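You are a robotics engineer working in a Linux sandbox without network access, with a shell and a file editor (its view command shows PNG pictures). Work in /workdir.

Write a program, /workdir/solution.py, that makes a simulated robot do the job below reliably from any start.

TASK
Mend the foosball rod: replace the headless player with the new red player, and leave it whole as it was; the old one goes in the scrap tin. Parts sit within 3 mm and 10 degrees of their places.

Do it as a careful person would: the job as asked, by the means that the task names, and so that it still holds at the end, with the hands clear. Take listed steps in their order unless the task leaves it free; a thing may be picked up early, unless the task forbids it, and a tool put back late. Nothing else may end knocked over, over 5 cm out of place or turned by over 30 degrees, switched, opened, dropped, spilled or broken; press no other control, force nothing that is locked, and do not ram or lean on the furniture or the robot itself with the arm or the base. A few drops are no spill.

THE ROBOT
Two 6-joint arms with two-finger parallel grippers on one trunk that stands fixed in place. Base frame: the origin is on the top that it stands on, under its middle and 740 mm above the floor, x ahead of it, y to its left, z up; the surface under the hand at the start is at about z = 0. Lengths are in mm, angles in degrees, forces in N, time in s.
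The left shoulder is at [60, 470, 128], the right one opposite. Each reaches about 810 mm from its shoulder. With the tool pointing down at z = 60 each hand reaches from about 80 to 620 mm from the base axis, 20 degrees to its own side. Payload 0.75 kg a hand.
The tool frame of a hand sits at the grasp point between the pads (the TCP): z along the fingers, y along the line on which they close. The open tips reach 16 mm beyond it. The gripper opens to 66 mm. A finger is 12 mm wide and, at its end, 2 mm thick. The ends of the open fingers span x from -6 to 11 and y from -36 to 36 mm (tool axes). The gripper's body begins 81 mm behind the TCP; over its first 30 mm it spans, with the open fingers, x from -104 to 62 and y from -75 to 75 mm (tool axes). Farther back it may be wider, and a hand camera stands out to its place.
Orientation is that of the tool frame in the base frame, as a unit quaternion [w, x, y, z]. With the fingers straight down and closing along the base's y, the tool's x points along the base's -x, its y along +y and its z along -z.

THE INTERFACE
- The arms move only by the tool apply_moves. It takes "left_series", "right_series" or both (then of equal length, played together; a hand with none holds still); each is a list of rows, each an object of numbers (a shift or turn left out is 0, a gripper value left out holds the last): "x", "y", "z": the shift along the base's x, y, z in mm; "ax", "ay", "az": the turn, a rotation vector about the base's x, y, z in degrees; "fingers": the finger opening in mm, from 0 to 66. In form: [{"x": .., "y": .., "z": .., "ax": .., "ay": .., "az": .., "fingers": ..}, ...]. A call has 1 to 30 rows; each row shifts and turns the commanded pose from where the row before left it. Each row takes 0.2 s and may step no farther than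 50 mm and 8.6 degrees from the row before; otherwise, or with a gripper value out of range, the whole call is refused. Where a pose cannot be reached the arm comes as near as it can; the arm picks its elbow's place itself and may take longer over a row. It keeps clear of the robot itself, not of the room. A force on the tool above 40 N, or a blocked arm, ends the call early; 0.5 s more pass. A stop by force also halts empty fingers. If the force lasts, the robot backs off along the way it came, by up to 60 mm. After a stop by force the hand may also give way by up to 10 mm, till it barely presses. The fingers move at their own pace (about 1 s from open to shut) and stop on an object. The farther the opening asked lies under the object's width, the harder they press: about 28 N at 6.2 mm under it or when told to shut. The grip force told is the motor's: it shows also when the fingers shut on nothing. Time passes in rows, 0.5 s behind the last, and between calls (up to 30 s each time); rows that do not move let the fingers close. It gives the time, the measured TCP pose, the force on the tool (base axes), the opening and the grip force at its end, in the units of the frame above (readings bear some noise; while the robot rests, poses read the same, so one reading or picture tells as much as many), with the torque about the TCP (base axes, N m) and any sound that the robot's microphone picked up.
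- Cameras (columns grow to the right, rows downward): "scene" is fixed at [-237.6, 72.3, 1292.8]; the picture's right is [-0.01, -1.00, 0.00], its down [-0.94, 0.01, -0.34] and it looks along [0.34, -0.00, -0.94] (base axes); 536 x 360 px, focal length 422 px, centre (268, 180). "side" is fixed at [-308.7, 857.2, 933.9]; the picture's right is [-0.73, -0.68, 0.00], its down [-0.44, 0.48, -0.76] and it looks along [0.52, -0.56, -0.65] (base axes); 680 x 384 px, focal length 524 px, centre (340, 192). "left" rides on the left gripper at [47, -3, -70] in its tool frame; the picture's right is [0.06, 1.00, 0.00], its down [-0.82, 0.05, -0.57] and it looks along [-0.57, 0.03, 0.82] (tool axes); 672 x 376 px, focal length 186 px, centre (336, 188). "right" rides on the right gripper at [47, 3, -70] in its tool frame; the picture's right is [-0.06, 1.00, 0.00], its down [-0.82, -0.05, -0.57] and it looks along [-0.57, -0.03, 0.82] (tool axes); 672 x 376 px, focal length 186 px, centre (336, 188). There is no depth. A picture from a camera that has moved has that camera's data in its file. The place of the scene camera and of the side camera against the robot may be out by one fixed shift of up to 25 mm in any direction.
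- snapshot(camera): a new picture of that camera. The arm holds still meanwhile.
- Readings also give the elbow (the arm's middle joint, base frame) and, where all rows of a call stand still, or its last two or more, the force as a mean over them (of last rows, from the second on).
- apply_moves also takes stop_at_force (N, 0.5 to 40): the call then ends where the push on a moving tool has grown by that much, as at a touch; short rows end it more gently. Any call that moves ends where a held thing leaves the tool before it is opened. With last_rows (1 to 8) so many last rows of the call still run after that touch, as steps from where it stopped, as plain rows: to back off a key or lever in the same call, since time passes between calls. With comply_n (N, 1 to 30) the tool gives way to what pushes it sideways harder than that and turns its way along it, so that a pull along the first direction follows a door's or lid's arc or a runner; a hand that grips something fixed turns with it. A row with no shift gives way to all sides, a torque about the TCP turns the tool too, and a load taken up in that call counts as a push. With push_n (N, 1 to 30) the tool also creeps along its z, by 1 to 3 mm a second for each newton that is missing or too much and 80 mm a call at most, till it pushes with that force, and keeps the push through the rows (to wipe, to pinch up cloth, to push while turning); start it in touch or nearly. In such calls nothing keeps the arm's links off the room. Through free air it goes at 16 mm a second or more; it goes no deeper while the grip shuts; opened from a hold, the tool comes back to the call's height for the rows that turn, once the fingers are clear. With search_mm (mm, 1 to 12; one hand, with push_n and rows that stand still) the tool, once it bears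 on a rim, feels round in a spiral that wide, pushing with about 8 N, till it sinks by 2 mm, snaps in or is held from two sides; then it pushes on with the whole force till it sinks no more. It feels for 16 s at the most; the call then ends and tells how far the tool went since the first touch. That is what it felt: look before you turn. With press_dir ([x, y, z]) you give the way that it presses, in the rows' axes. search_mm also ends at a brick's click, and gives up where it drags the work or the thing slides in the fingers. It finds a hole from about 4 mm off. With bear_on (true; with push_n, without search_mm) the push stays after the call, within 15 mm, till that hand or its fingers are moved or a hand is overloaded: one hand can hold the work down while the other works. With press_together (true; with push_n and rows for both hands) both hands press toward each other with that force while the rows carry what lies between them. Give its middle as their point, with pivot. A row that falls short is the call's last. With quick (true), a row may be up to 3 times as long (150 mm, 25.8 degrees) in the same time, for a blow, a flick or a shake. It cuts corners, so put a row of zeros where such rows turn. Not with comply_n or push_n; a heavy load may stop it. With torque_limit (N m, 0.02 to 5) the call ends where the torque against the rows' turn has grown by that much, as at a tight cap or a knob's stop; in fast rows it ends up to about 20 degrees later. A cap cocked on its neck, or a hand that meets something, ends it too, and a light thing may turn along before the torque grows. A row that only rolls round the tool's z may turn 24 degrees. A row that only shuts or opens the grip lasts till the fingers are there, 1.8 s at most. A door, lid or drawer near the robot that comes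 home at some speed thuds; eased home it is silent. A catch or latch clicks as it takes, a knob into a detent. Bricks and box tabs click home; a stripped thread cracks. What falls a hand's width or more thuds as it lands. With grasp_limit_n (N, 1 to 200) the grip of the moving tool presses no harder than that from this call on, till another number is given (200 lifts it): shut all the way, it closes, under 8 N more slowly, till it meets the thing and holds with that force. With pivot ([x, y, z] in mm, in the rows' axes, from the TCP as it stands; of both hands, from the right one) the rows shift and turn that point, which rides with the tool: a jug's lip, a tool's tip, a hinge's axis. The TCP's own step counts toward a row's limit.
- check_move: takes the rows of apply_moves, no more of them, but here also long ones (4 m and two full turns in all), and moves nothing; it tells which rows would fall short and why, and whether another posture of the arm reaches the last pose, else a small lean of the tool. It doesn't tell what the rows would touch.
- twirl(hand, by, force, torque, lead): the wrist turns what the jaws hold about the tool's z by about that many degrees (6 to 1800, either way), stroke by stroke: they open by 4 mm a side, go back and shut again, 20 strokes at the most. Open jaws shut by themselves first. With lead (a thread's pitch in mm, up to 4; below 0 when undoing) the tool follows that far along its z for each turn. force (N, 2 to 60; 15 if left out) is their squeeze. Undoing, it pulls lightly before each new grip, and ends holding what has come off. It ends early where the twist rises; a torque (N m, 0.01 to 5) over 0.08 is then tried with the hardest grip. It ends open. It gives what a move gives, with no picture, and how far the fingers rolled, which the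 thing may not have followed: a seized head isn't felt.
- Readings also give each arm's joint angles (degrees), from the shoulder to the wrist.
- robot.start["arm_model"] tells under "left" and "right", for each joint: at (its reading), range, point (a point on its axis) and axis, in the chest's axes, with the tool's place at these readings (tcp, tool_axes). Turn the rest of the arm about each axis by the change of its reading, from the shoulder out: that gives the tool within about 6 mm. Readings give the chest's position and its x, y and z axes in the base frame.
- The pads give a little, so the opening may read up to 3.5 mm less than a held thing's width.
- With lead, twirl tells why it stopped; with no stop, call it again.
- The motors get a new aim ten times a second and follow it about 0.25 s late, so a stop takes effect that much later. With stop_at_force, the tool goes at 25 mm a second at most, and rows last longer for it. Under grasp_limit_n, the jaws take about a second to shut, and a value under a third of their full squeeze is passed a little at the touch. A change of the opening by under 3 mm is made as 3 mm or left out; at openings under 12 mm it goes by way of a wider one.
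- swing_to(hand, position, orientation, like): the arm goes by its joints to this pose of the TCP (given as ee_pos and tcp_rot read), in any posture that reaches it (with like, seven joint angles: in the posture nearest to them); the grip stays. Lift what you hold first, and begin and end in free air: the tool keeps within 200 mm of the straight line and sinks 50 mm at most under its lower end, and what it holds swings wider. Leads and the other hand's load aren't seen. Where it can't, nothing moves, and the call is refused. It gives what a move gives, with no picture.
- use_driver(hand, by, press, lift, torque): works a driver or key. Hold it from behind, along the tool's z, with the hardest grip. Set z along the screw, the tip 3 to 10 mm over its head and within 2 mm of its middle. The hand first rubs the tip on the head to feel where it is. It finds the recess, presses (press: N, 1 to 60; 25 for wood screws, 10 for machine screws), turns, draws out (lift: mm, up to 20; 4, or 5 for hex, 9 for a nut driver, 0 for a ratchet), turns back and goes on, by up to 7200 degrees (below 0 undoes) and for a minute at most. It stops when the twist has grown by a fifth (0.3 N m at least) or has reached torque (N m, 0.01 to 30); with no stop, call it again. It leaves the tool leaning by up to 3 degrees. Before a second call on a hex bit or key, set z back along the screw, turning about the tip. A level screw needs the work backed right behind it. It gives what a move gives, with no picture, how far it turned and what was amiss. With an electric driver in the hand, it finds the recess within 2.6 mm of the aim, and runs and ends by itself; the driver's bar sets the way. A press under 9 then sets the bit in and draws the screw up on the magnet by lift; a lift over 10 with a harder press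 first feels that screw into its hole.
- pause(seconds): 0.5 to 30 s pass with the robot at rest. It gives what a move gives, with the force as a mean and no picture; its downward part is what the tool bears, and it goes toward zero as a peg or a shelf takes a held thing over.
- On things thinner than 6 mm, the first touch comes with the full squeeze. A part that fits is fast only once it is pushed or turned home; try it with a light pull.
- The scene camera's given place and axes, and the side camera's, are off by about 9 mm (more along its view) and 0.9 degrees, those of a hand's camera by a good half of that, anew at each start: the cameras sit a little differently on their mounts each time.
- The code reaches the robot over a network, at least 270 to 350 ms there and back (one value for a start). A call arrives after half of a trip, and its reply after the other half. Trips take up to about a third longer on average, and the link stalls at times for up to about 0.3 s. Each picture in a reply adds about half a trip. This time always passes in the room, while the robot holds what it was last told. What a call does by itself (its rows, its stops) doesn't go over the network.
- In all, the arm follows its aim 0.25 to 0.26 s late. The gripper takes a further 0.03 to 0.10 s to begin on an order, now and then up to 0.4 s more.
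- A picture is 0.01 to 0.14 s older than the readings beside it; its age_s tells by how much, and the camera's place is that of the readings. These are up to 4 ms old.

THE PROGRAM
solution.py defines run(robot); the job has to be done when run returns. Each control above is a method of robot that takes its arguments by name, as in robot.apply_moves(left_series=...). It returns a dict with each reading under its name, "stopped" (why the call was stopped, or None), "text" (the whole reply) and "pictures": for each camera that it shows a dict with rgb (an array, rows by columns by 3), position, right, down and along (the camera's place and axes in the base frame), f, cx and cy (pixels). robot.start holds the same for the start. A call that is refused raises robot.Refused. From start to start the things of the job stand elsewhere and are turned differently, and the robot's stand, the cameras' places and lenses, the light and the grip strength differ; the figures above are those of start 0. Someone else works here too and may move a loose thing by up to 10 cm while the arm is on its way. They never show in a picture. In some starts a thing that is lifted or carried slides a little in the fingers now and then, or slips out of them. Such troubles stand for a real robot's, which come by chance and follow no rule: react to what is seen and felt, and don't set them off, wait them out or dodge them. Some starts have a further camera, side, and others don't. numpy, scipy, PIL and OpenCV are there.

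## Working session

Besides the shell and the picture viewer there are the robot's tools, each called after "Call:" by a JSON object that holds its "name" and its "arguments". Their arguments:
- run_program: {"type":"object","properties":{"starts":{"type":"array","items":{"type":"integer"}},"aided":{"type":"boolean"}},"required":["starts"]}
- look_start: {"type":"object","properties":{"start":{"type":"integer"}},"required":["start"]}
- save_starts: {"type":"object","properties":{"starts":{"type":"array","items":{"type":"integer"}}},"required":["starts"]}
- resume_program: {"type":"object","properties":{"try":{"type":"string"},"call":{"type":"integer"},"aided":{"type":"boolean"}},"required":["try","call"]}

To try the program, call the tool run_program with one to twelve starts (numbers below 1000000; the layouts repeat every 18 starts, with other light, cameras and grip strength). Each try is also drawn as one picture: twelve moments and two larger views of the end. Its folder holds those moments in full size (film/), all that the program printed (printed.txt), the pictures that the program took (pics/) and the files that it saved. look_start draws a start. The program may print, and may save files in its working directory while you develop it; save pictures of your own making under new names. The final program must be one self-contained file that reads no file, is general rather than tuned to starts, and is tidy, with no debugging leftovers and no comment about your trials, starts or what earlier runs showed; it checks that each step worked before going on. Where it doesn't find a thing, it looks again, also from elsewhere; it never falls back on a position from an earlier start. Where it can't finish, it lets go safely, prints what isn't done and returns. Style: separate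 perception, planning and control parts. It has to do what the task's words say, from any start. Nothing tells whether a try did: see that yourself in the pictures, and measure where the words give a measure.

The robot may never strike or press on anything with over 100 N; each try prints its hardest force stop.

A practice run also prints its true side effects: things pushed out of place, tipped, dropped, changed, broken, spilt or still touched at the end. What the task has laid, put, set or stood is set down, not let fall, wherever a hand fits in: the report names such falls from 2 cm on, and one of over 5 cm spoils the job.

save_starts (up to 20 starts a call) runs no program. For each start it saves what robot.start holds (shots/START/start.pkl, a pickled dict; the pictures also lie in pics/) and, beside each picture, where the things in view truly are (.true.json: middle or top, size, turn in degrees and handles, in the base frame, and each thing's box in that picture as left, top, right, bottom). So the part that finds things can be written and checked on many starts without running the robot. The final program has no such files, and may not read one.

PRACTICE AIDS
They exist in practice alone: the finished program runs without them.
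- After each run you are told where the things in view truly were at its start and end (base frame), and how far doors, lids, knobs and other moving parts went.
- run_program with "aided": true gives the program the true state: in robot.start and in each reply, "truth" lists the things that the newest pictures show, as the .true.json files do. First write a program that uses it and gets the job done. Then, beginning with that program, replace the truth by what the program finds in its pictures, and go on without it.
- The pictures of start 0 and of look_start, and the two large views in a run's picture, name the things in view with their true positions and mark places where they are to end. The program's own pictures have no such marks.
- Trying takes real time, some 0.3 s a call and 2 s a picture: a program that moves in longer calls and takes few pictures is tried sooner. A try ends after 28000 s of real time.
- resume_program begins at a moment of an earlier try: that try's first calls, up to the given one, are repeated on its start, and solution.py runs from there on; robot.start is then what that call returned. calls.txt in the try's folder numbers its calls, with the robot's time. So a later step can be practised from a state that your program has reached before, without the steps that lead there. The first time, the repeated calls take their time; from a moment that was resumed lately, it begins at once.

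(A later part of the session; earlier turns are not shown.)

Call:
{"name": "run_program", "arguments": {"starts": [300,301,302,303,304,305,306,307,308,309,310,311]}}

```text
start 300: the program ran to its end; ended at 537 s after 293 calls; force stops 0; side effects: none; picture: runs/034_start300/film.png
truly, at the start (base frame, mm): red player middle [140.0, 112.0, 90.0], turned -90.0 degrees; white spacer middle [140.0, 100.0, 117.0], turned -90.0 degrees; red player middle [103.0, 311.0, 14.0], turned 38.0 degrees; white spacer middle [140.0, 100.0, 171.0], turned -90.0 degrees; red player middle [140.0, 112.0, 197.0], turned -90.0 degrees; rubber buffer middle [140.0, 101.0, 219.0], turned -90.0 degrees; yellow end cap middle [140.0, 100.0, 238.0], turned -90.0 degrees; headless player middle [140.0, 122.0, 144.0], turned -90.0 degrees; foot scrap top [190.0, -170.0, 4.0], turned -90.0 degrees; stripped foosball game middle [550.0, -320.0, 50.0], turned -94.0 degrees; yellow dip pot middle [50.0, -300.0, 19.0], turned -83.0 degrees
truly, at the end (base frame, mm): red player middle [140.0, 112.0, 90.0], turned -90.0 degrees; white spacer middle [140.0, 100.0, 117.0], turned -90.0 degrees; red player middle [140.0, 112.0, 144.0], turned -90.0 degrees; white spacer middle [140.0, 100.0, 171.0], turned -177.0 degrees; red player middle [140.0, 112.0, 197.0], turned -90.0 degrees; rubber buffer middle [140.0, 100.0, 219.0], turned -89.0 degrees; yellow end cap middle [140.0, 100.0, 238.0], turned -89.0 degrees; headless player middle [190.0, -170.0, 18.0], turned -97.0 degrees; foot scrap top [190.0, -170.0, 4.0], turned -90.0 degrees; foosball rod leaflet middle [499.0, 551.0, 133.0], turned -80.0 degrees; stripped foosball game middle [550.0, -320.0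, 50.0], turned -94.0 degrees; yellow dip pot middle [50.0, -300.0, 19.0], turned -83.0 degrees; scrap tin middle [190.0, -170.0, 14.0], turned -90.0 degrees

start 301: the program ran to its end; ended at 591 s after 303 calls; force stops 0; side effects: none; picture: runs/034_start301/film.png
truly, at the start (base frame, mm): rubber buffer middle [240.0, 200.0, 69.0], turned -90.0 degrees; red player middle [240.0, 212.0, 90.0], turned -90.0 degrees; white spacer middle [240.0, 200.0, 117.0], turned -90.0 degrees; red player middle [50.0, 291.0, 14.0], turned -69.0 degrees; white spacer middle [240.0, 200.0, 171.0], turned -90.0 degrees; red player middle [240.0, 212.0, 197.0], turned -90.0 degrees; rubber buffer middle [240.0, 201.0, 219.0], turned -90.0 degrees; yellow end cap middle [240.0, 200.0, 238.0], turned -90.0 degrees; headless player middle [240.0, 222.0, 144.0], turned -90.0 degrees; foot scrap top [290.0, -70.0, 4.0], turned -90.0 degrees; yellow dip pot middle [150.0, -200.0, 19.0], turned -83.0 degrees
truly, at the end (base frame, mm): rubber buffer middle [240.0, 200.0, 69.0], turned -90.0 degrees; red player middle [240.0, 212.0, 90.0], turned -90.0 degrees; white spacer middle [240.0, 200.0, 117.0], turned -90.0 degrees; red player middle [240.0, 212.0, 144.0], turned -90.0 degrees; white spacer middle [240.0, 199.0, 171.0], turned -88.0 degrees; red player middle [240.0, 212.0, 197.0], turned -90.0 degrees; rubber buffer middle [240.0, 200.0, 219.0], turned -92.0 degrees; yellow end cap middle [240.0, 200.0, 238.0], turned -94.0 degrees; headless player middle [289.0, -69.0, 18.0], turned -90.0 degrees; foot scrap top [290.0, -70.0, 4.0], turned -90.0 degrees; foosball rod leaflet middle [574.0, 556.0, 133.0], turned -86.0 degrees; yellow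 dip pot middle [150.0, -200.0, 19.0], turned -83.0 degrees
Trying again to put the end cap on, as it is not where it was.

start 302: the program ran to its end; ended at 536 s after 278 calls; force stops 0; side effects: none; picture: runs/034_start302/film.png
truly, at the start (base frame, mm): rubber buffer middle [240.0, 200.0, 69.0], turned -90.0 degrees; red player middle [240.0, 212.0, 90.0], turned -90.0 degrees; white spacer middle [240.0, 200.0, 117.0], turned -90.0 degrees; red player middle [411.0, 429.0, 14.0], turned -76.0 degrees; white spacer middle [240.0, 200.0, 171.0], turned -90.0 degrees; red player middle [240.0, 212.0, 197.0], turned -90.0 degrees; rubber buffer middle [240.0, 201.0, 219.0], turned -90.0 degrees; yellow end cap middle [240.0, 200.0, 238.0], turned -90.0 degrees; headless player middle [240.0, 222.0, 144.0], turned -90.0 degrees; foot scrap top [290.0, -70.0, 4.0], turned -90.0 degrees; yellow dip pot middle [150.0, -200.0, 19.0], turned -83.0 degrees
truly, at the end (base frame, mm): rubber buffer middle [240.0, 200.0, 69.0], turned -90.0 degrees; red player middle [240.0, 212.0, 90.0], turned -90.0 degrees; white spacer middle [240.0, 200.0, 117.0], turned -90.0 degrees; red player middle [240.0, 212.0, 144.0], turned -90.0 degrees; white spacer middle [240.0, 201.0, 171.0], turned -91.0 degrees; red player middle [240.0, 212.0, 197.0], turned -90.0 degrees; rubber buffer middle [240.0, 200.0, 219.0], turned -89.0 degrees; yellow end cap middle [240.0, 200.0, 238.0], turned -88.0 degrees; headless player middle [293.0, -69.0, 18.0], turned -92.0 degrees; foot scrap top [290.0, -70.0, 4.0], turned -90.0 degrees; foosball rod leaflet middle [591.0, 529.0, 133.0], turned -82.0 degrees; yellow dip pot middle [150.0, -200.0, 19.0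], turned -83.0 degrees

start 303: the program ran to its end; ended at 527 s after 283 calls; force stops 0; side effects: none; picture: runs/034_start303/film.png
truly, at the start (base frame, mm): rubber buffer middle [140.0, 100.0, 69.0], turned -90.0 degrees; red player middle [140.0, 112.0, 90.0], turned -90.0 degrees; white spacer middle [140.0, 100.0, 117.0], turned -90.0 degrees; red player middle [114.0, 255.0, 14.0], turned -50.0 degrees; white spacer middle [140.0, 100.0, 171.0], turned -90.0 degrees; red player middle [140.0, 112.0, 197.0], turned -90.0 degrees; rubber buffer middle [140.0, 101.0, 219.0], turned -90.0 degrees; yellow end cap middle [140.0, 100.0, 238.0], turned -90.0 degrees; headless player middle [140.0, 122.0, 144.0], turned -90.0 degrees; foot scrap top [190.0, -170.0, 4.0], turned -90.0 degrees; stripped foosball game middle [550.0, -320.0, 50.0], turned -94.0 degrees; yellow dip pot middle [50.0, -300.0, 19.0], turned -83.0 degrees
truly, at the end (base frame, mm): rubber buffer middle [140.0, 100.0, 69.0], turned -90.0 degrees; red player middle [140.0, 112.0, 90.0], turned -90.0 degrees; white spacer middle [140.0, 100.0, 117.0], turned -90.0 degrees; red player middle [140.0, 112.0, 144.0], turned -90.0 degrees; white spacer middle [140.0, 99.0, 171.0], turned -87.0 degrees; red player middle [140.0, 112.0, 197.0], turned -90.0 degrees; rubber buffer middle [140.0, 99.0, 219.0], turned -90.0 degrees; yellow end cap middle [140.0, 100.0, 238.0], turned -89.0 degrees; headless player middle [188.0, -169.0, 18.0], turned -99.0 degrees; foot scrap top [190.0, -170.0, 4.0], turned -90.0 degrees; foosball rod leaflet middle [537.0, 524.0, 133.0], turned -89.0 degrees; yellow dip pot middle [50.0, -300.0, 19.0], turned -83.0 degrees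; stripped foosball game middle [550.0, -320.0, 50.0], turned -94.0 degrees

start 304: the program ran to its end; ended at 579 s after 283 calls; force stops 0; side effects: none; picture: runs/034_start304/film.png
truly, at the start (base frame, mm): rubber buffer middle [190.0, 150.0, 69.0], turned -90.0 degrees; red player middle [190.0, 162.0, 90.0], turned -90.0 degrees; white spacer middle [190.0, 150.0, 117.0], turned -90.0 degrees; red player middle [243.0, 29.0, 14.0], turned 78.0 degrees; white spacer middle [190.0, 150.0, 171.0], turned -90.0 degrees; red player middle [190.0, 162.0, 197.0], turned -90.0 degrees; rubber buffer middle [190.0, 151.0, 219.0], turned -90.0 degrees; yellow end cap middle [190.0, 150.0, 238.0], turned -90.0 degrees; headless player middle [190.0, 172.0, 144.0], turned -90.0 degrees; foot scrap top [240.0, -120.0, 4.0], turned -90.0 degrees; yellow dip pot middle [100.0, -250.0, 19.0], turned -83.0 degrees
truly, at the end (base frame, mm): rubber buffer middle [190.0, 150.0, 69.0], turned -90.0 degrees; red player middle [190.0, 162.0, 90.0], turned -90.0 degrees; white spacer middle [190.0, 150.0, 117.0], turned -90.0 degrees; red player middle [190.0, 162.0, 144.0], turned -90.0 degrees; white spacer middle [191.0, 150.0, 171.0], turned -90.0 degrees; red player middle [190.0, 162.0, 197.0], turned -90.0 degrees; rubber buffer middle [190.0, 151.0, 219.0], turned -88.0 degrees; yellow end cap middle [190.0, 150.0, 238.0], turned -90.0 degrees; headless player middle [240.0, -119.0, 18.0], turned -103.0 degrees; foot scrap top [240.0, -120.0, 4.0], turned -90.0 degrees; foosball rod leaflet middle [589.0, 623.0, 133.0], turned -77.0 degrees; yellow dip pot middle [100.0, -250.0, 19.0], turned -83.0 degrees
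Trying again to put the new player on, as it is not where it was.

start 305: the program ran to its end; ended at 592 s after 309 calls; force stops 0; side effects: none; picture: runs/034_start305/film.png
truly, at the start (base frame, mm): rubber buffer middle [240.0, 200.0, 69.0], turned -90.0 degrees; red player middle [240.0, 212.0, 90.0], turned -90.0 degrees; white spacer middle [240.0, 200.0, 117.0], turned -90.0 degrees; red player middle [215.0, 297.0, 14.0], turned -25.0 degrees; white spacer middle [240.0, 200.0, 171.0], turned -90.0 degrees; red player middle [240.0, 212.0, 197.0], turned -90.0 degrees; rubber buffer middle [240.0, 201.0, 219.0], turned -90.0 degrees; yellow end cap middle [240.0, 200.0, 238.0], turned -90.0 degrees; headless player middle [240.0, 222.0, 144.0], turned -90.0 degrees; foot scrap top [290.0, -70.0, 4.0], turned -90.0 degrees; yellow dip pot middle [150.0, -200.0, 19.0], turned -83.0 degrees
truly, at the end (base frame, mm): rubber buffer middle [240.0, 200.0, 69.0], turned -90.0 degrees; red player middle [240.0, 212.0, 90.0], turned -90.0 degrees; white spacer middle [240.0, 200.0, 117.0], turned -90.0 degrees; red player middle [240.0, 212.0, 144.0], turned -90.0 degrees; white spacer middle [240.0, 200.0, 171.0], turned -69.0 degrees; red player middle [241.0, 212.0, 197.0], turned -90.0 degrees; rubber buffer middle [240.0, 200.0, 219.0], turned -91.0 degrees; yellow end cap middle [240.0, 200.0, 238.0], turned -114.0 degrees; headless player middle [290.0, -67.0, 18.0], turned -92.0 degrees; foot scrap top [290.0, -70.0, 4.0], turned -90.0 degrees; foosball rod leaflet middle [615.0, 533.0, 133.0], turned -107.0 degrees; yellow dip pot middle [150.0, -200.0, 19.0], turned -83.0 degrees
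Trying again to take the upper spacer off, as the arm stopped: stopped in row 7 (left hand): the held thing left the tool; the commanded pose is now the measured one.
Trying again to put the headless player in the tin, as it has slid in the fingers.

start 306: the program ran to its end; ended at 614 s after 301 calls; force stops 0; side effects: none; picture: runs/034_start306/film.png
truly, at the start (base frame, mm): rubber buffer middle [140.0, 100.0, 69.0], turned -90.0 degrees; red player middle [140.0, 112.0, 90.0], turned -90.0 degrees; white spacer middle [140.0, 100.0, 117.0], turned -90.0 degrees; red player middle [145.0, 238.0, 14.0], turned 155.0 degrees; white spacer middle [140.0, 100.0, 171.0], turned -90.0 degrees; red player middle [140.0, 112.0, 197.0], turned -90.0 degrees; rubber buffer middle [140.0, 101.0, 219.0], turned -90.0 degrees; yellow end cap middle [140.0, 100.0, 238.0], turned -90.0 degrees; headless player middle [140.0, 122.0, 144.0], turned -90.0 degrees; foot scrap top [190.0, -170.0, 4.0], turned -90.0 degrees; foosball rod leaflet middle [451.0, 542.0, 133.0], turned -97.0 degrees; stripped foosball game middle [550.0, -320.0, 50.0], turned -94.0 degrees; yellow dip pot middle [50.0, -300.0, 19.0], turned -83.0 degrees; scrap tin middle [190.0, -170.0, 14.0], turned -90.0 degrees
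truly, at the end (base frame, mm): rubber buffer middle [140.0, 100.0, 69.0], turned -90.0 degrees; red player middle [140.0, 112.0, 90.0], turned -90.0 degrees; white spacer middle [140.0, 100.0, 117.0], turned -90.0 degrees; red player middle [140.0, 112.0, 144.0], turned -89.0 degrees; white spacer middle [140.0, 100.0, 171.0], turned -90.0 degrees; red player middle [140.0, 112.0, 197.0], turned -90.0 degrees; rubber buffer middle [140.0, 100.0, 219.0], turned -89.0 degrees; yellow end cap middle [140.0, 100.0, 238.0], turned -70.0 degrees; headless player middle [190.0, -167.0, 18.0], turned 78.0 degrees; foot scrap top [190.0, -170.0, 4.0], turned -90.0 degrees; foosball rod leaflet middle [451.0, 542.0, 133.0], turned -97.0 degrees; yellow dip pot middle [50.0, -300.0, 19.0], turned -83.0 degrees; stripped foosball game middle [550.0, -320.0, 50.0], turned -94.0 degrees
Trying again to put the new player on, as it is not where it was.

start 307: the program ran to its end; ended at 554 s after 284 calls; force stops 0; side effects: none; picture: runs/034_start307/film.png
truly, at the start (base frame, mm): rubber buffer middle [240.0, 200.0, 69.0], turned -90.0 degrees; red player middle [240.0, 212.0, 90.0], turned -90.0 degrees; white spacer middle [240.0, 200.0, 117.0], turned -90.0 degrees; red player middle [340.0, 225.0, 14.0], turned 74.0 degrees; white spacer middle [240.0, 200.0, 171.0], turned -90.0 degrees; red player middle [240.0, 212.0, 197.0], turned -90.0 degrees; rubber buffer middle [240.0, 201.0, 219.0], turned -90.0 degrees; yellow end cap middle [240.0, 200.0, 238.0], turned -90.0 degrees; headless player middle [240.0, 222.0, 144.0], turned -90.0 degrees; foot scrap top [290.0, -70.0, 4.0], turned -90.0 degrees; yellow dip pot middle [150.0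, -200.0, 19.0], turned -83.0 degrees
truly, at the end (base frame, mm): rubber buffer middle [240.0, 200.0, 69.0], turned -90.0 degrees; red player middle [240.0, 212.0, 90.0], turned -90.0 degrees; white spacer middle [240.0, 200.0, 117.0], turned -90.0 degrees; red player middle [240.0, 212.0, 144.0], turned -90.0 degrees; white spacer middle [240.0, 200.0, 171.0], turned -67.0 degrees; red player middle [240.0, 212.0, 197.0], turned -90.0 degrees; rubber buffer middle [240.0, 201.0, 219.0], turned -89.0 degrees; yellow end cap middle [240.0, 200.0, 238.0], turned -88.0 degrees; headless player middle [291.0, -70.0, 18.0], turned -90.0 degrees; foot scrap top [290.0, -70.0, 4.0], turned -90.0 degrees; yellow dip pot middle [150.0, -200.0, 19.0], turned -83.0 degrees; foosball rod leaflet middle [647.0, 557.0, 133.0], turned -83.0 degrees
Trying again to put the top player on, as it is not where it was.

start 308: the program ran to its end; ended at 557 s after 274 calls; force stops 0; side effects: none; picture: runs/034_start308/film.png
truly, at the start (base frame, mm): rubber buffer middle [240.0, 100.0, 69.0], turned -90.0 degrees; red player middle [240.0, 112.0, 90.0], turned -90.0 degrees; white spacer middle [240.0, 100.0, 117.0], turned -90.0 degrees; red player middle [190.0, -19.0, 14.0], turned 160.0 degrees; white spacer middle [240.0, 100.0, 171.0], turned -90.0 degrees; red player middle [240.0, 112.0, 197.0], turned -90.0 degrees; rubber buffer middle [240.0, 101.0, 219.0], turned -90.0 degrees; yellow end cap middle [240.0, 100.0, 238.0], turned -90.0 degrees; headless player middle [240.0, 122.0, 144.0], turned -90.0 degrees; foot scrap top [290.0, -170.0, 4.0], turned -90.0 degrees; yellow dip pot middle [150.0, -300.0, 19.0], turned -83.0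 degrees; scrap tin middle [290.0, -170.0, 14.0], turned -90.0 degrees
truly, at the end (base frame, mm): rubber buffer middle [240.0, 100.0, 69.0], turned -90.0 degrees; red player middle [240.0, 112.0, 90.0], turned -90.0 degrees; white spacer middle [240.0, 100.0, 117.0], turned -90.0 degrees; red player middle [240.0, 112.0, 144.0], turned -90.0 degrees; white spacer middle [240.0, 100.0, 171.0], turned -91.0 degrees; red player middle [241.0, 112.0, 197.0], turned -90.0 degrees; rubber buffer middle [240.0, 101.0, 219.0], turned -93.0 degrees; yellow end cap middle [240.0, 100.0, 238.0], turned -71.0 degrees; headless player middle [291.0, -168.0, 18.0], turned 83.0 degrees; foot scrap top [290.0, -170.0, 4.0], turned -90.0 degrees; yellow dip pot middle [150.0, -300.0, 19.0], turned -83.0 degrees; foosball rod leaflet middle [626.0, 439.0, 133.0], turned -97.0 degrees; scrap tin middle [290.0, -170.0, 14.0], turned -90.0 degrees

start 309: the program ran to its end; ended at 607 s after 312 calls; force stops 0; side effects: none; picture: runs/034_start309/film.png
truly, at the start (base frame, mm): rubber buffer middle [140.0, 100.0, 69.0], turned -90.0 degrees; red player middle [140.0, 112.0, 90.0], turned -90.0 degrees; white spacer middle [140.0, 100.0, 117.0], turned -90.0 degrees; red player middle [260.0, 76.0, 14.0], turned -51.0 degrees; white spacer middle [140.0, 100.0, 171.0], turned -90.0 degrees; red player middle [140.0, 112.0, 197.0], turned -90.0 degrees; rubber buffer middle [140.0, 101.0, 219.0], turned -90.0 degrees; yellow end cap middle [140.0, 100.0, 238.0], turned -90.0 degrees; headless player middle [140.0, 122.0, 144.0], turned -90.0 degrees; foot scrap top [190.0, -170.0, 4.0], turned -90.0 degrees; stripped foosball game middle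 [550.0, -320.0, 50.0], turned -94.0 degrees; yellow dip pot middle [50.0, -300.0, 19.0], turned -83.0 degrees
truly, at the end (base frame, mm): rubber buffer middle [140.0, 100.0, 69.0], turned -91.0 degrees; red player middle [140.0, 112.0, 90.0], turned -91.0 degrees; white spacer middle [140.0, 100.0, 117.0], turned -91.0 degrees; red player middle [140.0, 112.0, 144.0], turned -91.0 degrees; white spacer middle [140.0, 101.0, 171.0], turned -92.0 degrees; red player middle [141.0, 112.0, 197.0], turned -95.0 degrees; rubber buffer middle [140.0, 99.0, 219.0], turned -111.0 degrees; yellow end cap middle [140.0, 100.0, 238.0], turned -87.0 degrees; headless player middle [190.0, -168.0, 18.0], turned 84.0 degrees; foot scrap top [190.0, -170.0, 4.0], turned -90.0 degrees; foosball rod leaflet middle [601.0, 509.0, 133.0], turned -94.0 degrees; stripped foosball game middle [550.0, -320.0, 50.0], turned -94.0 degrees; yellow dip pot middle [50.0, -300.0, 19.0], turned -83.0 degrees
Trying again to put the headless player in the tin, as it is not where it was.
Trying again to put the new player on, as it has slid in the fingers.

start 310: the program ran to its end; ended at 579 s after 297 calls; force stops 0; side effects: none; picture: runs/034_start310/film.png
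truly, at the start (base frame, mm): rubber buffer middle [240.0, 150.0, 69.0], turned -90.0 degrees; red player middle [240.0, 162.0, 90.0], turned -90.0 degrees; white spacer middle [240.0, 150.0, 117.0], turned -90.0 degrees; red player middle [96.0, 177.0, 14.0], turned -19.0 degrees; white spacer middle [240.0, 150.0, 171.0], turned -90.0 degrees; red player middle [240.0, 162.0, 197.0], turned -90.0 degrees; rubber buffer middle [240.0, 151.0, 219.0], turned -90.0 degrees; yellow end cap middle [240.0, 150.0, 238.0], turned -90.0 degrees; headless player middle [240.0, 172.0, 144.0], turned -90.0 degrees; foot scrap top [290.0, -120.0, 4.0], turned -90.0 degrees; yellow dip pot middle [150.0, -250.0, 19.0], turned -83.0 degrees
truly, at the end (base frame, mm): rubber buffer middle [240.0, 150.0, 69.0], turned -90.0 degrees; red player middle [240.0, 162.0, 90.0], turned -90.0 degrees; white spacer middle [240.0, 150.0, 117.0], turned -90.0 degrees; red player middle [240.0, 162.0, 144.0], turned -90.0 degrees; white spacer middle [240.0, 150.0, 171.0], turned -68.0 degrees; red player middle [240.0, 162.0, 197.0], turned -90.0 degrees; rubber buffer middle [240.0, 151.0, 219.0], turned -112.0 degrees; yellow end cap middle [240.0, 150.0, 238.0], turned -89.0 degrees; headless player middle [289.0, -120.0, 18.0], turned -97.0 degrees; foot scrap top [290.0, -120.0, 4.0], turned -90.0 degrees; yellow dip pot middle [150.0, -250.0, 19.0], turned -83.0 degrees

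start 311: the program ran to its end; ended at 524 s after 271 calls; force stops 0; side effects: none; picture: runs/034_start311/film.png
truly, at the start (base frame, mm): rubber buffer middle [240.0, 100.0, 69.0], turned -90.0 degrees; red player middle [240.0, 112.0, 90.0], turned -90.0 degrees; white spacer middle [240.0, 100.0, 117.0], turned -90.0 degrees; red player middle [276.0, 203.0, 14.0], turned 30.0 degrees; red player middle [240.0, 112.0, 197.0], turned -90.0 degrees; yellow end cap middle [240.0, 100.0, 238.0], turned -90.0 degrees; headless player middle [240.0, 122.0, 144.0], turned -90.0 degrees; foot scrap top [290.0, -170.0, 4.0], turned -90.0 degrees; foosball rod leaflet middle [589.0, 520.0, 133.0], turned -110.0 degrees; yellow dip pot middle [150.0, -300.0, 19.0], turned -83.0 degrees; scrap tin middle [290.0, -170.0, 14.0], turned -90.0 degrees
truly, at the end (base frame, mm): rubber buffer middle [240.0, 100.0, 69.0], turned -90.0 degrees; red player middle [240.0, 112.0, 90.0], turned -90.0 degrees; white spacer middle [240.0, 100.0, 117.0], turned -90.0 degrees; red player middle [240.0, 112.0, 144.0], turned -90.0 degrees; white spacer middle [240.0, 100.0, 171.0], turned -111.0 degrees; red player middle [240.0, 112.0, 197.0], turned -90.0 degrees; rubber buffer middle [239.0, 100.0, 219.0], turned -91.0 degrees; yellow end cap middle [240.0, 100.0, 238.0], turned -63.0 degrees; headless player middle [290.0, -170.0, 18.0], turned -97.0 degrees; foot scrap top [290.0, -170.0, 4.0], turned -90.0 degrees; foosball rod leaflet middle [589.0, 520.0, 133.0], turned -110.0 degrees; yellow dip pot middle [150.0, -300.0, 19.0], turned -83.0 degrees; scrap tin middle [290.0, -170.0, 14.0], turned -90.0 degrees
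```

View /workdir/runs/034_start305/film.png

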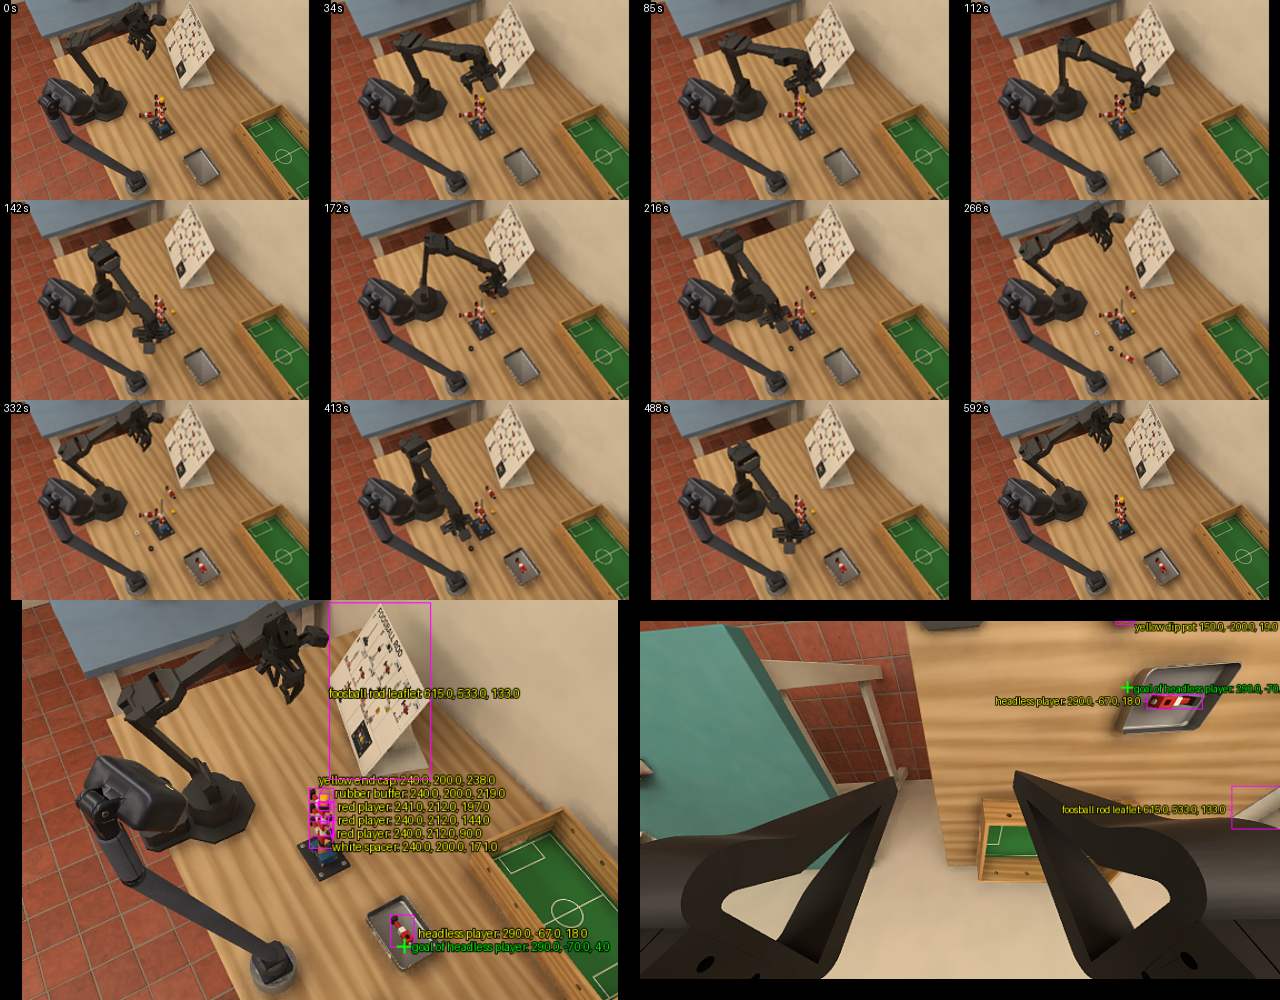

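```bash
cd /workdir && ls runs/034_start305 && cat runs/034_start305/printed.txt && grep -n -B6 -A14 "left the tool" runs/034_start305/calls.txt | cut -c1-220 | head -60; head -5 runs/034_start305/calls.txt | cut -c1-200; ls runs/034_start300/film
```

```text
calls.txt
film
film.png
pics
printed.txt
solution.py
Trying again to take the upper spacer off, as the arm stopped: stopped in row 7 (left hand): the held thing left the tool; the commanded pose is now the measured one.
Trying again to put the headless player in the tin, as it has slid in the fingers.
1 12.5 s apply_moves
2 12.9 s snapshot
3 20.2 s apply_moves
4 20.6 s snapshot
5 26.2 s apply_moves
00_0s.png
01_33s.png
02_65s.png
03_91s.png
04_120s.png
05_154s.png
06_186s.png
07_232s.png
08_297s.png
09_370s.png
10_438s.png
11_537s.png
```

```bash
cd /workdir && sed -n 150,266p src/e_plan.py
```

```text
        pinch = apply(H @ self.on_part, PINCH * UP)
        turn = rot(turn_between(H[:3, :3] @ self.across, [0, 1, 0]))
        return pose(pinch * [1, 0, 1], turn) @ pose(-pinch) @ H


def slant(kind, bore):
    """The angle by which a hand has to lean for a part to stand upright, if its bore lies so in the tool's frame."""
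    angle = norm(turn_between(bore, -UP))
    return min(angle, 180 - angle) if kind.reversible else angle


class Planner:
    """Chooses grips, places and lookouts for one arm."""

    def __init__(self, kin, bench):
        self.kin, self.bench = kin, bench

    def space(self, gap, but=None):
        return Space(self.kin, self.bench.obstacles(but), gap, None if but else self.bench.held())

    def outward(self, spot):
        return heading(spot - self.kin.shoulder)

    def distance(self, spot):
        return apart(spot, self.kin.shoulder)

    def facing(self):
        """The hand's yaw for work on the rod."""
        yaw = heading(self.bench.stand[:3, 0])
        return yaw if abs(wrap(yaw - self.outward(self.bench.stand[:3, 3]))) < 90 else wrap(yaw + 180)

    def over_rod(self, T):
        """Pose T, raised so far that the palm stays over the end of the rod."""
        end = apply(self.bench.stand, lattice((-4, 4), (-4, 4), (ROD_TOP - 20, ROD_TOP)))
        while from_boxes(apply(inv(T), end), PALM).min() < 2:
            T = raised(T, 0.5)
        return T

    def at_rod(self, part, z):
        """The pose of the hand that holds a part on the rod's axis at height z."""
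        place, hand = raised(self.bench.stand, z), inv(part.in_hand)
        turn = self.facing() + 90 - heading((place @ hand)[:3, 1]) if part.kind.round else 0
        return place @ pose(R=spin(turn)) @ hand

    def twist(self, H):
        """How far the hand has to turn from facing the rod for a part that has pose H in it to sit as it did."""
        return abs(wrap(heading((self.bench.stand @ inv(H))[:3, 1]) - 90 - self.facing()))

    def suits_rod(self, kind, H):
        """Whether a part that has pose H in the hand can go on the rod without a new grip."""
        return slant(kind, H[:3, 2]) < 10 and (kind.round or self.twist(H) < 45 and abs(H[0, 3]) < 15)

    # ---- Taking

    def grip_options(self, part, spare):
        """All ways to take a loose part, with the fingers opened so much wider than it."""
        kind, middle, (length, side, bore) = part.kind, part.middle(), part.pose[:3, :3].T
        grip, point = partial(Grip, part, spare=spare), middle + (kind.pinch - kind.height / 2) * UP
        leans, misfits = (0, 15, -15, 28, -28, 42, -38), ((0, 0), (20, 0), (-20, 0), (0, 14), (0, -14))
        holds = [(0, kind.width)] if kind.round else [(0, kind.width), FOOT]
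        if abs(bore[2]) > 0.7 and kind.round:
            return [grip(point, tool_axes(self.facing() + turn, lean), kind.width)
                    for turn in range(0, 360, 30) for lean in leans]
        if abs(bore[2]) > 0.7:
            return [grip(point + x * length, tool_axes(heading(length) + turn + twist, lean, roll), width, side)
                    for x, width in holds for turn in (0, 180) for lean in leans for twist, roll in misfits]
        yaws = heading(bore) + np.array([90, -90])
        grips = [grip(middle + x * length, tool_axes(yaw + twist, lean, roll), kind.height, bore)
                 for x, _ in holds for yaw in yaws for lean in (0, 25, -25, 42) for twist, roll in misfits]
        if kind.round:
            grips += [grip(middle, tool_axes(yaw + 90 + twist, lean), kind.width, np.cross(bore, UP))
                      for yaw in yaws for lean in (45, 38, -38, -30, 20, -15, 0) for twist in (0, 20, -20)]
        if kind is PLAYER:
            head = apply(part.pose, HEAD)
            grips += [grip(head, tool_axes(yaw, 0, roll), 18.4, spare=10) for yaw in yaws for roll in (12, -12)]
        return grips

    def awkwardness(self, part, grip):
        H = inv(grip.on_part)
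        tilt = slant(part.kind, H[:3, 2]) if part.for_rod else norm(turn_between(grip.pose[:3, 2], -UP))
        yaw = wrap(heading(grip.pose[:3, 1]) - 90 - self.outward(part.middle()))
        regrasp = part.for_rod and not self.suits_rod(part.kind, grip.closed(H))
        twist = min(self.twist(H), 30) * (part.kind.round and part.pose[2, 2] > 0.7)
        by_foot = apply(grip.on_part, PINCH * UP)[0] < FOOT[0] / 2
        return 10 * regrasp + 12 * by_foot + tilt / 4 + abs(yaw) / 35 + grip.misfit / 2.5 + twist / 6

    def grips(self, part, limit=np.inf, spare=SPARE):
        """The grips for a part that have room and are less awkward than limit, the handiest first."""
        if part.place == "rod":
            grip = Grip(part, apply(part.pose, part.kind.pinch * UP), tool_axes(self.facing()), part.kind.width)
            grip.pose = self.over_rod(grip.pose)
            return [grip] if self.kin.solve(at_height(grip.pose, ROD_TOP + 50)) is not None else []
        options = [(self.awkwardness(part, grip), grip) for grip in self.grip_options(part, spare)]
        floor, ranked = part.heights()[0], []
        for cost, grip in sorted(options, key=lambda option: option[0]):
            if cost < limit and lowest_finger(grip.pose, grip.gap) > floor + 1:
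                room = self.space(grip.gap, but=part).room_down_to(grip.pose)
                if room > spare / 6:
                    ranked.append((cost + 2 * max(0.0, 14 - room), grip))
                    ranked.sort(key=lambda entry: entry[0])
                    limit = min(limit, ranked[0][0] + 4 + 3 * part.failed_grips)
        return [grip for cost, grip in ranked if cost < limit]

    # ---- Setting down

    def stances(self, part):
        """Leans of the hand at which a held part comes to rest when let go: upright first, if it is for the rod."""
        kind, R, gap = part.kind, part.in_hand[:3, :3], part.grip.gap
        turns = [turn_between(up, -UP) for up in kind.ups(R, -UP)]
        for turn in turns if part.for_rod else sorted(turns, key=norm):
            for shortfall, tips in (0, 0.5), (8, 0.5), (15, 0.5), (22, 0.5), (28, 0.5), (0, -4), (15, -4):
                lean = rot(turn * max(0.0, 1 - shortfall / max(norm(turn), 1e-9)))
                T = kind.resting(np.zeros(3), tool_axes(0) @ lean @ R) @ inv(part.in_hand)
                if T[2, 2] < -0.6 and lowest_finger(T, gap) > tips and apply(T, PALM_CORNERS)[:, 2].min() > 13:
                    yield lean
                    break
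```

```bash
cd /workdir && cp solution.py solution_v7_plain.py.bak && cp -r src src_v7 && grep -n "round" src/*.py | grep -v '"""' | cut -c1-190; sed -n 125,150p src/e_plan.py; cat dev/wrap.py
```

```text
src/b_shapes.py:19:            planes = np.unique(ConvexHull(self.points).equations.round(5), axis=0)
src/b_shapes.py:49:def block(low, high, colour, rounding=0.0, rough=False):
src/b_shapes.py:54:    corner = (high - low) / 2 - rounding + rounding * ways
src/b_shapes.py:121:        self.round, self.reversible = length < self.width + 1, len(topples) == 1
src/b_shapes.py:145:        return [bore, *([side / max(norm(side), 1e-9)] if self.round else [R[:, 1], -R[:, 1]]), -bore]
src/c_vision.py:178:    def slide(self, frame, spread, rounds=6):
src/c_vision.py:181:        for _ in range(rounds):
src/c_vision.py:346:    yaw = 0.01 if kind.round and abs(T[2, 2]) > 0.7 else 8
src/c_vision.py:347:    tilt = 0.01 if kind.round or np.abs(T[2, 1:3]).max() > 0.998 else 4
src/c_vision.py:371:def spot_parts(view, kind, others, ground):
src/c_vision.py:374:        yaws = [0] if kind.round and abs(rest[2, 2]) > 0.7 else range(0, 360, 20 if kind.round else 12)
src/c_vision.py:375:        poses = [kind.resting(ground(spot), spin(yaw) @ rest) for yaw in yaws]
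src/c_vision.py:383:        if not kind.round and 0.4 < flat < 0.85:
src/d_world.py:68:    def ground(self, spot):
src/d_world.py:126:    def around(self, view, but=None):
src/d_world.py:133:        return self.around(view, but) + self.bench.rod(but) + tin
src/d_world.py:142:        rod, others, frame = self.bench.rod(), self.around(view), pose(view.hand[:3, 3])
src/d_world.py:172:        solids, twist = kind.pinched(self.arm.gap, part.in_hand[1, :3]), 0.01 if kind.round else 0.7
src/d_world.py:191:        slack = (0.7, 0.7, 2, 0.3, 0.3, 0.01 if kind.round else 4)
src/d_world.py:231:            sightings += spot_parts(view, kind, others, self.bench.ground)
src/d_world.py:237:            if kind.round and T[2, 2] > 0.7:  # its yaw does not show
src/d_world.py:251:        middle, radius = apply(T, kind.corners.mean(axis=0)) * [1, 1, 0], 22 if kind.round else 58
src/d_world.py:259:        seen = best_of(filter(None, (spot_tin(view, self.around(view) + self.bench.rod()) for view in views)), 0)
src/d_world.py:266:        seen = follow_tin(view, self.bench.tin, self.around(view) + self.bench.rod())
src/e_plan.py:191:        turn = self.facing() + 90 - heading((place @ hand)[:3, 1]) if part.kind.round else 0
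src/e_plan.py:200:        return slant(kind, H[:3, 2]) < 10 and (kind.round or self.twist(H) < 45 and abs(H[0, 3]) < 15)
src/e_plan.py:209:        holds = [(0, kind.width)] if kind.round else [(0, kind.width), FOOT]
src/e_plan.py:210:        if abs(bore[2]) > 0.7 and kind.round:
src/e_plan.py:219:        if kind.round:
src/e_plan.py:232:        twist = min(self.twist(H), 30) * (part.kind.round and part.pose[2, 2] > 0.7)
src/e_plan.py:282:        spots = [spot for spot in spots if bench.bare_share(spot, 35 if part.kind.round else 65) > 0.95
src/g_job.py:74:        stops = self.roam([part.lost_at], lambda view, others: spot_parts(view, part.kind, others, bench.ground))
src/g_job.py:125:            raise Setback("the fingers do not get round it")
src/g_job.py:169:        part.pose, part.place = part.kind.settled(self.bench.ground(part.middle()), part.pose[:3, :3]), "loose"
src/g_job.py:175:        ground = self.bench.next_seat() if over_rod else self.bench.ground(part.middle())[2]
src/g_job.py:177:            goal = self.planner.over_rod(raised(self.hand.pose(), ground - part.heights()[0]))

    def stopovers(self, q_start, q_goal, spread):
        """Roomy postures above, beside and between the two ends of a way."""
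        poses = [at_height(self.kin.forward(q), z) for q in (q_start, q_goal) for z in RANDOM.uniform(100, 330, 5)]
        for share in np.clip(RANDOM.uniform(-0.6, 1.6, 70), 0, 1):
            T = self.kin.forward(q_start + share * (q_goal - q_start))
            rise = (345 - T[2, 3]) * RANDOM.uniform() ** (spread / 110)
            straighten = turn_between(T[:3, 2], -UP) * RANDOM.uniform()
            poses.append(stepped(T, np.r_[RANDOM.uniform(-spread, spread, 2), rise, straighten]))
        postures = [(T, self.kin.solve(T)) for T in poses]
        return [q for T, q in postures if q is not None and self.room(T, q) > 22]


class Grip:
    """A way to take a part at a point, across its direction across. The closing fingers turn it by misfit."""

    def __init__(self, part, point, axes, width, across=None, spare=SPARE):
        across = axes[:, 1] if across is None else across * np.sign(across @ axes[:, 1])
        self.misfit = norm(turn_between(across, axes[:, 1]))
        self.width, self.gap = width, width + spare + self.misfit / 2
        self.pose = pose(point, axes) @ pose(-PINCH * UP)
        self.on_part, self.across = inv(part.pose) @ self.pose, part.pose[:3, :3].T @ across

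    def closed(self, H):
        """The pose H of the part in the hand, once the fingers have centred and straightened it."""
        pinch = apply(H @ self.on_part, PINCH * UP)


# ---- DEV WRAPPER ----
import pickle as _pickle, time as _time, traceback as _tb
np.set_printoptions(precision=1, suppress=True, linewidth=200)
_LOG, _TR = [], []
_STATE = {"t": 0.0, "n": 0}


def _trace(*a):
    line = f"[{_STATE['n']:3d} {_STATE['t']:6.1f} c{_time.process_time():5.0f}] " + " ".join(str(x) for x in a)
    _TR.append(line)
    if _STATE.get("echo"):
        print(line)
    else:
        with open("trace.txt", "a") as f:
            f.write(line + "\n")


def _P(T):
    return f"{T[:3, 3]} yaw {heading(T[:3, 0]):.1f} tilt {np.degrees(np.arccos(np.clip(abs(T[2, 2]), 0, 1))):.1f}"


class _Recorder:
    def __init__(self, robot):
        self._r, self.start, self.Refused = robot, robot.start, robot.Refused
        _LOG.append(("start", {}, robot.start))

    def __getattr__(self, name):
        def call(**k):
            try:
                reply = getattr(self._r, name)(**k)
            except self.Refused as e:
                _LOG.append((name, k, {"refused": str(e)}))
                _trace("REFUSED", name, e)
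                raise
            _LOG.append((name, k, reply))
            _STATE["n"] += 1
            _STATE["t"] = reply.get("time_s", _STATE["t"])
            _STATE["truth"] = reply.get("truth", _STATE.get("truth"))
            if reply.get("stopped"):
                _trace("STOPPED", reply["text"][:400])
            for line in reply.get("text", "").splitlines():
                if any(w in line.lower() for w in ("sound", "heard", "thud", "click", "slid", "slip")):
                    _trace("TEXT", line[:200])
            return reply
        return call


def _spy(cls, name, before=None, after=None):
    inner = getattr(cls, name)

    def outer(self, *a, **k):
        if before:
            _trace(f"{name}>", before(self, *a, **k))
        try:
            r = inner(self, *a, **k)
        except (Setback, Trouble) as e:
            _trace(f"{name}! {type(e).__name__}", e)
            raise
        if after:
            _trace(f"{name}<", after(self, r, *a, **k))
        return r
    setattr(cls, name, outer)


exec(open("/workdir/dev/spies.py").read())
_plain_run = run


def run(robot):
    try:
        _plain_run(robot if _STATE.get("echo") else _Recorder(robot))
    except Exception:
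        print(_tb.format_exc()[-1500:])
    finally:
        if not _STATE.get("echo"):
            _pickle.dump(_LOG, open("log.pkl", "wb"))
            _pickle.dump(_VIS, open("vis.pkl", "wb"))
            print("robot time", _STATE["t"], "calls", _STATE["n"], "cpu", round(_time.process_time()))
```

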